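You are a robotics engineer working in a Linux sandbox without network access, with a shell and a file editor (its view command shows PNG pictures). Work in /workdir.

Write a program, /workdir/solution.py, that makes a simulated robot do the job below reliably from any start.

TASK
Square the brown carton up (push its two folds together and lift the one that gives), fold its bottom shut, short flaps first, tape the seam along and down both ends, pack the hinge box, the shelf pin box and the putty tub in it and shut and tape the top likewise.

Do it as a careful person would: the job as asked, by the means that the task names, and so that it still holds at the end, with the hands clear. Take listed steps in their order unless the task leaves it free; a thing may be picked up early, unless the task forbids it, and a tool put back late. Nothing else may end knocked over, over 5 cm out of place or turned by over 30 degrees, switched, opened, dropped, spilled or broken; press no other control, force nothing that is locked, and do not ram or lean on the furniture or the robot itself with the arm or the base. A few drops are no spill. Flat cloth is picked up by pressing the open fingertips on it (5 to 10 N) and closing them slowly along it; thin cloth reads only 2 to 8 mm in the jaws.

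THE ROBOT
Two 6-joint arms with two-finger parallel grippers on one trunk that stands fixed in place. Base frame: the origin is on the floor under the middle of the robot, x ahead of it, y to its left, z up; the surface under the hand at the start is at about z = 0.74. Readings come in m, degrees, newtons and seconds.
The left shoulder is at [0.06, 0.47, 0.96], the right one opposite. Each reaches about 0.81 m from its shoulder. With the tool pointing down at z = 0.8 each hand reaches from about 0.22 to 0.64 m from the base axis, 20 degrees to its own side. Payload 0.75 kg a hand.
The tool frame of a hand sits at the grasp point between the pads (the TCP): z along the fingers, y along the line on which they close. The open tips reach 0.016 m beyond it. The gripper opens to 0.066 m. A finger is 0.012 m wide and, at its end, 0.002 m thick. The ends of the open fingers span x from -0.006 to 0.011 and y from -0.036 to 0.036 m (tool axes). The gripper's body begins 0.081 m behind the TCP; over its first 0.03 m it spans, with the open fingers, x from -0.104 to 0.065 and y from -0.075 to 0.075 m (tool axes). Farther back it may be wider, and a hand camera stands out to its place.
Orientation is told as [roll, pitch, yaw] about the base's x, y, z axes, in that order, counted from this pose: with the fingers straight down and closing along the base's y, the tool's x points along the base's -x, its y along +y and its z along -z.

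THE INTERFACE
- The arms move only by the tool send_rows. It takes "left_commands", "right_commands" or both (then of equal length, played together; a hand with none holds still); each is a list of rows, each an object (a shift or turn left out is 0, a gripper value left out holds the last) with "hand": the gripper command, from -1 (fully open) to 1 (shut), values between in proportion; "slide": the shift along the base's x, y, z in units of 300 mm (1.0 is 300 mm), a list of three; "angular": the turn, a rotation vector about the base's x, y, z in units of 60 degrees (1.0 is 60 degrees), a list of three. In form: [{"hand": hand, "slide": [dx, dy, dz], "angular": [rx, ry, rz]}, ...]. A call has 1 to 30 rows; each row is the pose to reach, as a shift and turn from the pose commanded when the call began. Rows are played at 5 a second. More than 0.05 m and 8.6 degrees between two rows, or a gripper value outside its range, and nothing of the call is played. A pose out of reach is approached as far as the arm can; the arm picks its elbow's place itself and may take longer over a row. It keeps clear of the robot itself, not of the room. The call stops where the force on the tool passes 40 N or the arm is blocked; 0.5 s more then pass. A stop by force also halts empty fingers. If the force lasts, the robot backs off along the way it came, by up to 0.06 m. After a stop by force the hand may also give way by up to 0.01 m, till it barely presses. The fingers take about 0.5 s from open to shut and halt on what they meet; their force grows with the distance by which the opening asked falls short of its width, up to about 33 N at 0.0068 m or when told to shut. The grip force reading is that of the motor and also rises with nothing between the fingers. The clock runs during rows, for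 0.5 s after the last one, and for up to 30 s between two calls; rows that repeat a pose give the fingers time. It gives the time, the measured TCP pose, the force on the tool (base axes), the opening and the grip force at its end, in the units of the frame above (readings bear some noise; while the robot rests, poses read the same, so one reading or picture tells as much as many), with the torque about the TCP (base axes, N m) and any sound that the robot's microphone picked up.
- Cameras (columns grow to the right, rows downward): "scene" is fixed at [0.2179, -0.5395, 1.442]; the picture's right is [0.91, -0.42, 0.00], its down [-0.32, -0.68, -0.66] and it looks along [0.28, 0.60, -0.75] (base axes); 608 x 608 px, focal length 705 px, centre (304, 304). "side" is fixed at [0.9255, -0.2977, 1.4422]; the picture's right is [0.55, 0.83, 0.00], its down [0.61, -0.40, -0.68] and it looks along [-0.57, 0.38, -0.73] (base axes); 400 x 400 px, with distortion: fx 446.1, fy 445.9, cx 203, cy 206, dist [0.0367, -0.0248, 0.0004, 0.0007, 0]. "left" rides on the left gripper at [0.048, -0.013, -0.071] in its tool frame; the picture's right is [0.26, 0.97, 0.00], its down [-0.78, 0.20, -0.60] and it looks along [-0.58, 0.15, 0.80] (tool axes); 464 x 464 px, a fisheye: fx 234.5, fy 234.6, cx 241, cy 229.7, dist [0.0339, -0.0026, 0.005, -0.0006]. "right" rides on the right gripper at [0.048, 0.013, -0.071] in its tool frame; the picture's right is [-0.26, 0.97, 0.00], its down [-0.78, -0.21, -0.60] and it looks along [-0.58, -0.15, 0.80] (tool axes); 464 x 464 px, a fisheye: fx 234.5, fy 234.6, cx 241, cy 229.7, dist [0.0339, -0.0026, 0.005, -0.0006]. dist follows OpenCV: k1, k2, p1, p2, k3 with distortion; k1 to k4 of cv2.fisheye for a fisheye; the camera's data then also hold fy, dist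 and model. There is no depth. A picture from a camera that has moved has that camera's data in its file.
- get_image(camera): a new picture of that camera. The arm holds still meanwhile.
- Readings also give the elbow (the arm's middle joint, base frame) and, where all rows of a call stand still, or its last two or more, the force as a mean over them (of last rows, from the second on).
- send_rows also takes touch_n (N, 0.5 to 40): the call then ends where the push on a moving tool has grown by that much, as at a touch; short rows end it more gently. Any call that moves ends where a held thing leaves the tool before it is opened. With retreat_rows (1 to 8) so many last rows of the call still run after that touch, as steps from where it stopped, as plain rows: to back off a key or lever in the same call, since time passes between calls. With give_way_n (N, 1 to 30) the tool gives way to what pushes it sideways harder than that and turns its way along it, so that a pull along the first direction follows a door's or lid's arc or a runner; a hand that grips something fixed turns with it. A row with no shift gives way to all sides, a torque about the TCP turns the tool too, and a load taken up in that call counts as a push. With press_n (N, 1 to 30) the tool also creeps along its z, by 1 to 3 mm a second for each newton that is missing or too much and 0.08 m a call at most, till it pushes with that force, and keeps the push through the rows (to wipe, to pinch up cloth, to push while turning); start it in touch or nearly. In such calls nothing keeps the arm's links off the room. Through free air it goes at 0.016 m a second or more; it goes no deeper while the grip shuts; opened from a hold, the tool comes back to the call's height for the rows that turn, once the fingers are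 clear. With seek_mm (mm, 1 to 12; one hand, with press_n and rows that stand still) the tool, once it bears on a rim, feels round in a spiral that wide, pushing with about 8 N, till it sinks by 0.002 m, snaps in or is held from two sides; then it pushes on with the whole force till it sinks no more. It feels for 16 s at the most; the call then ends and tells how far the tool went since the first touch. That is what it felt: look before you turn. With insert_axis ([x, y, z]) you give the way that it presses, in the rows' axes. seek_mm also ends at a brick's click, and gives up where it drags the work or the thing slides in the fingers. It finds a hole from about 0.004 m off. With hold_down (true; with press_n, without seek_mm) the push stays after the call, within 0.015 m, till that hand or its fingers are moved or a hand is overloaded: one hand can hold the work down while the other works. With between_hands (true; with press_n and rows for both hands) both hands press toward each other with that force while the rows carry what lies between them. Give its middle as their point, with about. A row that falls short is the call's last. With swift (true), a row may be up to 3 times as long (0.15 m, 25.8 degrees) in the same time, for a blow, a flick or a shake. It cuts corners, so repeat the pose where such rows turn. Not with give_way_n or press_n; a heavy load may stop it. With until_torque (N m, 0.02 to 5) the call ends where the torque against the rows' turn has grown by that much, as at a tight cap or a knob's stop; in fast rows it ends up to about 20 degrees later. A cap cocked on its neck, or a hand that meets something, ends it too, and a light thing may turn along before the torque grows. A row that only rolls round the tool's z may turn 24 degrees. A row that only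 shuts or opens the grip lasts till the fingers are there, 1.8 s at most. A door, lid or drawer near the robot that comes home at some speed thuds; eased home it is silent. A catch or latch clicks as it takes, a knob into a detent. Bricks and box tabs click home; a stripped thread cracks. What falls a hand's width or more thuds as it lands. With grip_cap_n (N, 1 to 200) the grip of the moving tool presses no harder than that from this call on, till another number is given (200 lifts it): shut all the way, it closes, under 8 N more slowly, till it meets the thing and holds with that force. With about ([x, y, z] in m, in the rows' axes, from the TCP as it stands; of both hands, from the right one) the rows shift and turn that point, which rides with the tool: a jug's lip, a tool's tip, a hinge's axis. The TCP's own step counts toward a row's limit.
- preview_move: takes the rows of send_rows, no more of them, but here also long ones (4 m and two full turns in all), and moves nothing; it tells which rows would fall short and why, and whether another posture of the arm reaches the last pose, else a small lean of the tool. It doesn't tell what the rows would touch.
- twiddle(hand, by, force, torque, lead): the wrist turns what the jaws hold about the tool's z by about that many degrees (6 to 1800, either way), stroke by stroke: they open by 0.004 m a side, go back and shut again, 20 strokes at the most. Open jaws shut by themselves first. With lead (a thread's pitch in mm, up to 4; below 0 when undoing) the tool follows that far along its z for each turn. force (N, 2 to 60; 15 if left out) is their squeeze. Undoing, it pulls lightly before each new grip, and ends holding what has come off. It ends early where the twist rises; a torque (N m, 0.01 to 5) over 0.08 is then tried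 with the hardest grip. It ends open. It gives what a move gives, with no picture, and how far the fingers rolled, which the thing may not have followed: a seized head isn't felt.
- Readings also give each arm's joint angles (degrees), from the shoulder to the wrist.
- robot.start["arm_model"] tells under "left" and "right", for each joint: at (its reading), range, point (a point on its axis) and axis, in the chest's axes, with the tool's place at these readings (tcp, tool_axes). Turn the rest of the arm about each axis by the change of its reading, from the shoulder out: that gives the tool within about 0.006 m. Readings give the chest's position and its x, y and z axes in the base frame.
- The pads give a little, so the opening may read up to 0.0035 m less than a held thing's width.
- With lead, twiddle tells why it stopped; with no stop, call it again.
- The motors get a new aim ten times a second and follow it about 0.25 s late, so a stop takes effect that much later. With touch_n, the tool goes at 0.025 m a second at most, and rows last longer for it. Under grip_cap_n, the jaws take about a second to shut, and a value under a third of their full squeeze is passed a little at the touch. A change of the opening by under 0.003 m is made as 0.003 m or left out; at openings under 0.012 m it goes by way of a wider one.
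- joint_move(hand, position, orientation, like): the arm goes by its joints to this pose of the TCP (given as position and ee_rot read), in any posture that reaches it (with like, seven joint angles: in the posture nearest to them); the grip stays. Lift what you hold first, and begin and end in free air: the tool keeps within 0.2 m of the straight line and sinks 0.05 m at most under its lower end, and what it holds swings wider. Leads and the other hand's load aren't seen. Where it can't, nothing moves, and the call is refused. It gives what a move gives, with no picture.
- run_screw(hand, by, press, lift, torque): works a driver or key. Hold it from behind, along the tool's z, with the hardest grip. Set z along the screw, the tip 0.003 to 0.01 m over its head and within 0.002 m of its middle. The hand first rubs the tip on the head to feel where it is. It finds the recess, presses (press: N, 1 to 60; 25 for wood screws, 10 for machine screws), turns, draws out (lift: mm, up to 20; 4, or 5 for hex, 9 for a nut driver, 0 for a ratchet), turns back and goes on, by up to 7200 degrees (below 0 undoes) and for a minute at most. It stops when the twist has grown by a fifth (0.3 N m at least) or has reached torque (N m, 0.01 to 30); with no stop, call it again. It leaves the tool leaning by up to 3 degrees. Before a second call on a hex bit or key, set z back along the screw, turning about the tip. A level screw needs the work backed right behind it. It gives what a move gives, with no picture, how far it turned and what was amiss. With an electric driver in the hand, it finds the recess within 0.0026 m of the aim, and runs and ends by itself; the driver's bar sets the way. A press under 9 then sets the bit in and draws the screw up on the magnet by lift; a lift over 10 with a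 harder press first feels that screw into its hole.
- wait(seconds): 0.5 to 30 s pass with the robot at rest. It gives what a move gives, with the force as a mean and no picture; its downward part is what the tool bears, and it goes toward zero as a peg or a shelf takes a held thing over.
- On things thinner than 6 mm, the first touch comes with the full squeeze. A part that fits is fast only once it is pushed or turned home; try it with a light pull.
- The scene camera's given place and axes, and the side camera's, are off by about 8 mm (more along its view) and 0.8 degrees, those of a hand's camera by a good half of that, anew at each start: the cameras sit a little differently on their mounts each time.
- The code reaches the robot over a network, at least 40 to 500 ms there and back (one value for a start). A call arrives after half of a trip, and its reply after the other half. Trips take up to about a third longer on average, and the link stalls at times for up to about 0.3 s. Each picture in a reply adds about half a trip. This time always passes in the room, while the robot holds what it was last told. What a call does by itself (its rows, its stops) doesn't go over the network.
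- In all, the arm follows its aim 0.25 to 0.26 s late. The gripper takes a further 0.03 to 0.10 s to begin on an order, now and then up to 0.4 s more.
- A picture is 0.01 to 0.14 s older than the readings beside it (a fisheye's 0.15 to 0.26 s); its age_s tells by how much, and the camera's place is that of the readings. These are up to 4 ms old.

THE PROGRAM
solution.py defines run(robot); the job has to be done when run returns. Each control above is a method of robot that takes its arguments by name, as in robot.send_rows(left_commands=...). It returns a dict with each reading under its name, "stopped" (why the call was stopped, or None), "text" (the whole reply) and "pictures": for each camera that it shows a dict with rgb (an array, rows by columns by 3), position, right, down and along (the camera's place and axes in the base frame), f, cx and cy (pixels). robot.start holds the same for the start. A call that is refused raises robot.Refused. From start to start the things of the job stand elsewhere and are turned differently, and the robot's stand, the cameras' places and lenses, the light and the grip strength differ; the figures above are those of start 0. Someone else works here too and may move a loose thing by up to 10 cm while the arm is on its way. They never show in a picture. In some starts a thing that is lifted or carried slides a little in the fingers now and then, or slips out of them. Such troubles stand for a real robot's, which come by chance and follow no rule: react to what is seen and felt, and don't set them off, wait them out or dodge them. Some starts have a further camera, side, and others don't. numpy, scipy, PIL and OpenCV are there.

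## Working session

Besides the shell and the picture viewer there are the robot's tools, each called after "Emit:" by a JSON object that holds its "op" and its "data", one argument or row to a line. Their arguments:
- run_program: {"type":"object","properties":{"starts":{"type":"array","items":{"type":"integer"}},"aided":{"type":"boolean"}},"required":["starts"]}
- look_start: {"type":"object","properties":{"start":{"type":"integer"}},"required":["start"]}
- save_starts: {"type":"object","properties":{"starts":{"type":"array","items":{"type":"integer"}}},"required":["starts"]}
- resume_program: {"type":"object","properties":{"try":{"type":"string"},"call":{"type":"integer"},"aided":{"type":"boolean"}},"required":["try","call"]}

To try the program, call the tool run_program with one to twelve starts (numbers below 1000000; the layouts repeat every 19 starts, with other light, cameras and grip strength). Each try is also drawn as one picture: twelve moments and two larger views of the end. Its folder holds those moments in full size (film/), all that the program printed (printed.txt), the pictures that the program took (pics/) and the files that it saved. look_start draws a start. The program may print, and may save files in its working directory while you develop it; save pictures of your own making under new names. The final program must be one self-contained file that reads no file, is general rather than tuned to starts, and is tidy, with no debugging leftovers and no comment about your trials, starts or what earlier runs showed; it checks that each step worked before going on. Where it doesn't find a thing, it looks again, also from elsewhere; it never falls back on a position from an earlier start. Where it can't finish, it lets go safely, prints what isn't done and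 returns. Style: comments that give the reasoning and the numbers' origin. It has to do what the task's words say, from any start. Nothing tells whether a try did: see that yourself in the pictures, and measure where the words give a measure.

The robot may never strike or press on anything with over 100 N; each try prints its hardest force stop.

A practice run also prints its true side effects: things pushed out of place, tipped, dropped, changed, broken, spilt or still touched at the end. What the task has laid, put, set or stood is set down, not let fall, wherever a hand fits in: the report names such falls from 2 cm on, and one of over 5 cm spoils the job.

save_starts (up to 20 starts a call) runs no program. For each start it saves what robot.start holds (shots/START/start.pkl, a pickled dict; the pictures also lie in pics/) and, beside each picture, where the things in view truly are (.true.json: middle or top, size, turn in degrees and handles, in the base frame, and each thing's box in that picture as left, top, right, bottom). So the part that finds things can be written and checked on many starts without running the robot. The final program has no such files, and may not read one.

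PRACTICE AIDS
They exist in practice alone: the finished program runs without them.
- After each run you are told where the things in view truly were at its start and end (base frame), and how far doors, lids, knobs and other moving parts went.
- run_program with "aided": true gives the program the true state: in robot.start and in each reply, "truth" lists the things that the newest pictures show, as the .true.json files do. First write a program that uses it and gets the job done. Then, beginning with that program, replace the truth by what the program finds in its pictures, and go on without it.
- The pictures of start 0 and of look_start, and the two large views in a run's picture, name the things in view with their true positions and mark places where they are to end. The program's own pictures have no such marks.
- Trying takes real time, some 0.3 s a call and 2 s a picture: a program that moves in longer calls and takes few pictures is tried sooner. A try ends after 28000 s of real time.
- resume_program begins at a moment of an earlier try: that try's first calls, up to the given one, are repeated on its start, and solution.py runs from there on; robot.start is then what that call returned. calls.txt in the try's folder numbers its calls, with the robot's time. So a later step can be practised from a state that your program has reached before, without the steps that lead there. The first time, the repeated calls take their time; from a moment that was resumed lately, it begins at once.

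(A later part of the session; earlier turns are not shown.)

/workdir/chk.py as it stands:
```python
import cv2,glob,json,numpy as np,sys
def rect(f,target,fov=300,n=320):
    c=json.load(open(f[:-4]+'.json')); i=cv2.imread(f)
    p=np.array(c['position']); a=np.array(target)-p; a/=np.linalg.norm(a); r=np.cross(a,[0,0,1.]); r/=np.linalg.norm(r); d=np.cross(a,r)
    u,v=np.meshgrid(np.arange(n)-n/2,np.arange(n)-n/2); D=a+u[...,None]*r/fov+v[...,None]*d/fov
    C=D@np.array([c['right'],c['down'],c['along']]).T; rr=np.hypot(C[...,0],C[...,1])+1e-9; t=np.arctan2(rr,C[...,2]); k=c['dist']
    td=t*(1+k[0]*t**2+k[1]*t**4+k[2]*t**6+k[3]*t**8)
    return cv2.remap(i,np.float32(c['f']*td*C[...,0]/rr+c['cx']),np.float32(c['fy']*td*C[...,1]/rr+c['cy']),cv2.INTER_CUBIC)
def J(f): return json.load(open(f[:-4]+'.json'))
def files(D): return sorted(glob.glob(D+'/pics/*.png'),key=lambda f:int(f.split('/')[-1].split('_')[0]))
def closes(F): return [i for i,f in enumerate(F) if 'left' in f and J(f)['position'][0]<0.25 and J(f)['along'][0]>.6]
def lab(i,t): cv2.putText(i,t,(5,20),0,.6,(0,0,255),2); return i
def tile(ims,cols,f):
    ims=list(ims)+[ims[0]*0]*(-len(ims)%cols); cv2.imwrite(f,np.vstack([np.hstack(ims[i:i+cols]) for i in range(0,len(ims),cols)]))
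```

View /workdir/v/a.png

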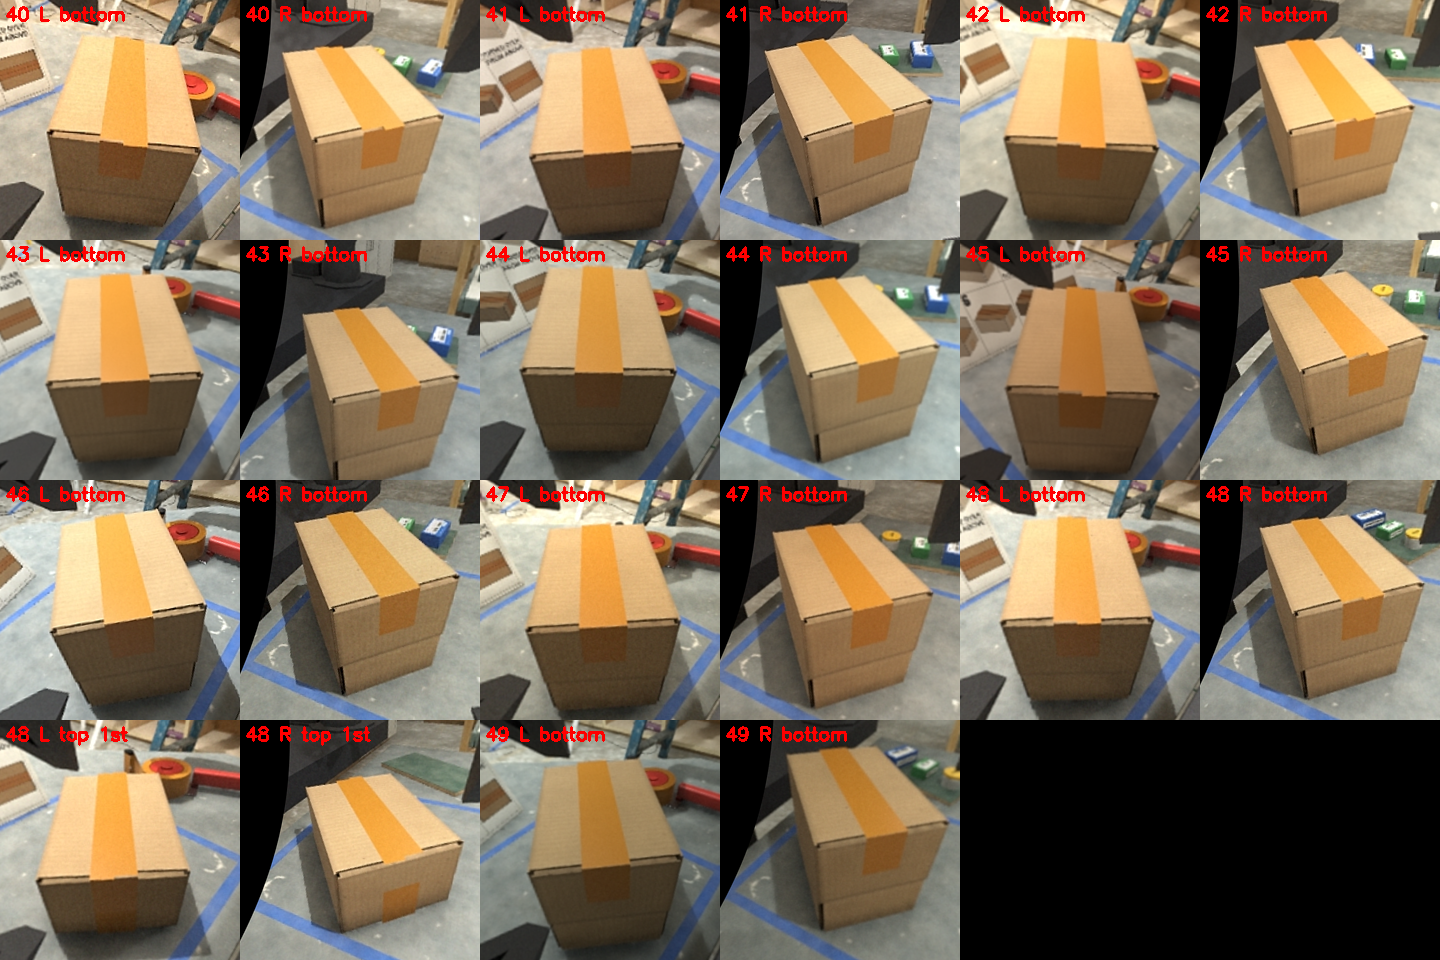

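```bash
cd /workdir; python - <<'E'
from chk import *
ims=[]
for s in range(40,50):
    F=files(f'runs/071_start{s}')
    last=[i for i,f in enumerate(F) if 'left' in f and J(f)['position'][2]<0.87 and J(f)['position'][1]>.25][-1]
    L=[i for i in range(last+1,len(F)) if 'left' in F[i]][0]
    y=J(F[L])['position'][1]-0.235
    for j in 0,1:
        i=rect(F[L+j],(0.376,y,0.85),330,260); i=np.uint8(255*(i/255.)**.65)
        ims.append(lab(i,f'{s} {"LR"[j]}'))
F=files('runs/071_start45')
for n in '351_left','354_left','377_left','380_left':
    ims.append(lab(rect(f'runs/071_start45/pics/{n}.png',(0.40,.33,0.77),330 if n[1:3] in('51','77') else 200,260),'45 '+n))
tile(ims,6,'v/a.png')
E
```

```text
(no output)
```

View /workdir/v/a.png

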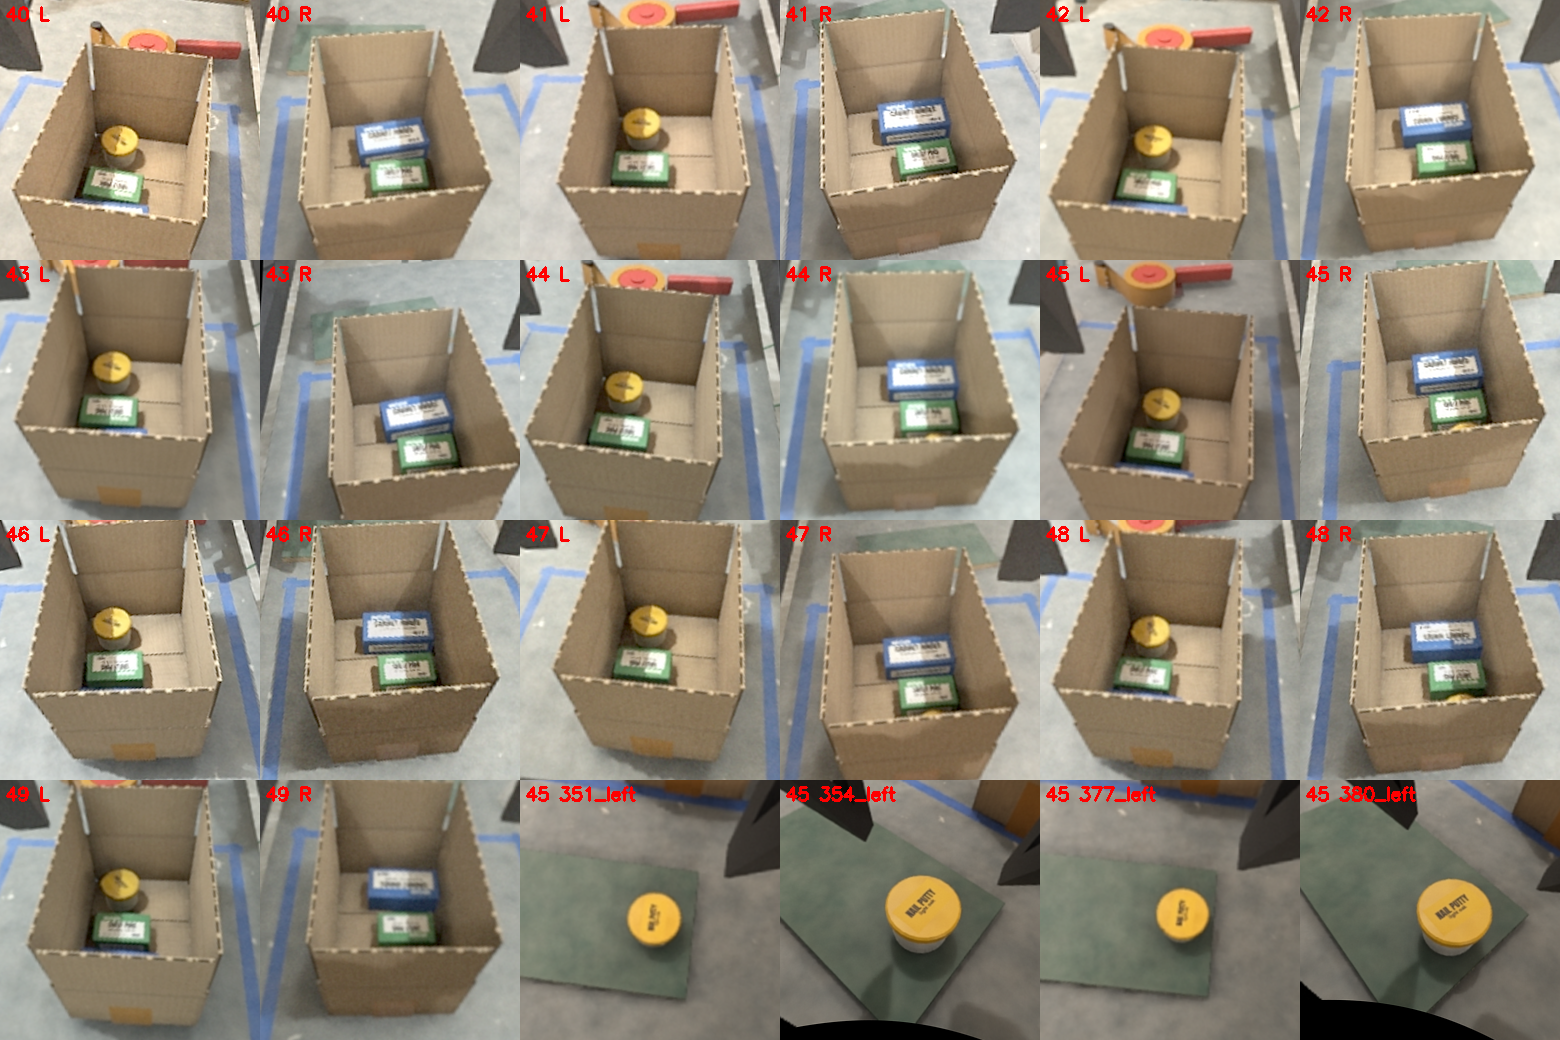

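```bash
cd /workdir; md5sum solution.py runs/071_start4*/solution.py | awk '{print $1}' | sort | uniq -c; python -m py_compile solution.py && echo compiles; grep -nE 'truth|open\(|pickle|imwrite|imread|np\.load|np\.save|TODO|debug|trial|start [0-9]|print\(' solution.py; sed -n 1,45p solution.py
```

```text
     11 26435963bd918293dae711349f56b272
compiles
520:            print("Backing off:", reason)
986:def push_open(body, carton, bench):
1017:            push_open(body, carton._replace(wall=carton.wall if carton.wall > 6 else FLAT), bench)
1487:            print("Not done: put the tape gun back, as", reason)
1592:            print("Done:", to_do.pop(0))
1594:        print(f"Gave up, as {reason}. Not done:", "; ".join(to_do))
"""Squares up a flat carton, shuts and tapes its bottom, packs three goods, and shuts and tapes its top.

The job, step by step:
 1. The hands' cameras look at the flat carton from five postures. Its outline is known, which gives both
    its place and the errors of the arms' readings; then the tape gun and the goods are found.
 2. Two fingertips push the folds together and lift the one that gives, on past square.
 3. Clasped between both hands, the carton is stood bottom up; its short, then its long flaps are creased.
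 4. The left hand holds the flaps down while the right one runs the tape gun up one end, along the seam
    and down the other end, where the blade cuts the tape. The gun goes back to where it lay.
 5. The carton is turned over, the left hand sets the goods in, and the top is shut and taped likewise.

Things are found by fitting their known shapes to their colours in the hands' pictures. Every step is a loop
of look, act and look again, so what has slipped or been moved is taken up from wherever it then is.

The joints are soft and there is no force sensor. So a force is made by commanding each joint beyond its
goal by as much as it will yield, and no push is asked for that is greater than 26 N.

Lengths are in m, angles in degrees and forces in N; places are in the base frame unless a thing's own
axes are named.
"""
import math
from collections import namedtuple
from contextlib import contextmanager, suppress
from itertools import product

import cv2
import numpy as np
from scipy.optimize import least_squares, minimize
from scipy.spatial.transform import Rotation, Slerp

# ---------------------------------------------------------------- geometry
HANDS = ("left", "right")
SIDE = {"left": 1, "right": -1}          # sign of y on each arm's own side
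X, Y, Z = np.eye(3)
DOWN = np.diag([-1.0, 1.0, -1.0])        # tool axes at roll = pitch = yaw = 0
TABLE = 0.74
TIP = 0.016                              # the fingertips reach this far beyond the TCP


def vec(*a):
    return np.array(a, float)


def unit(v):
    return np.asarray(v, float) / np.linalg.norm(v, axis=-1, keepdims=True)
```

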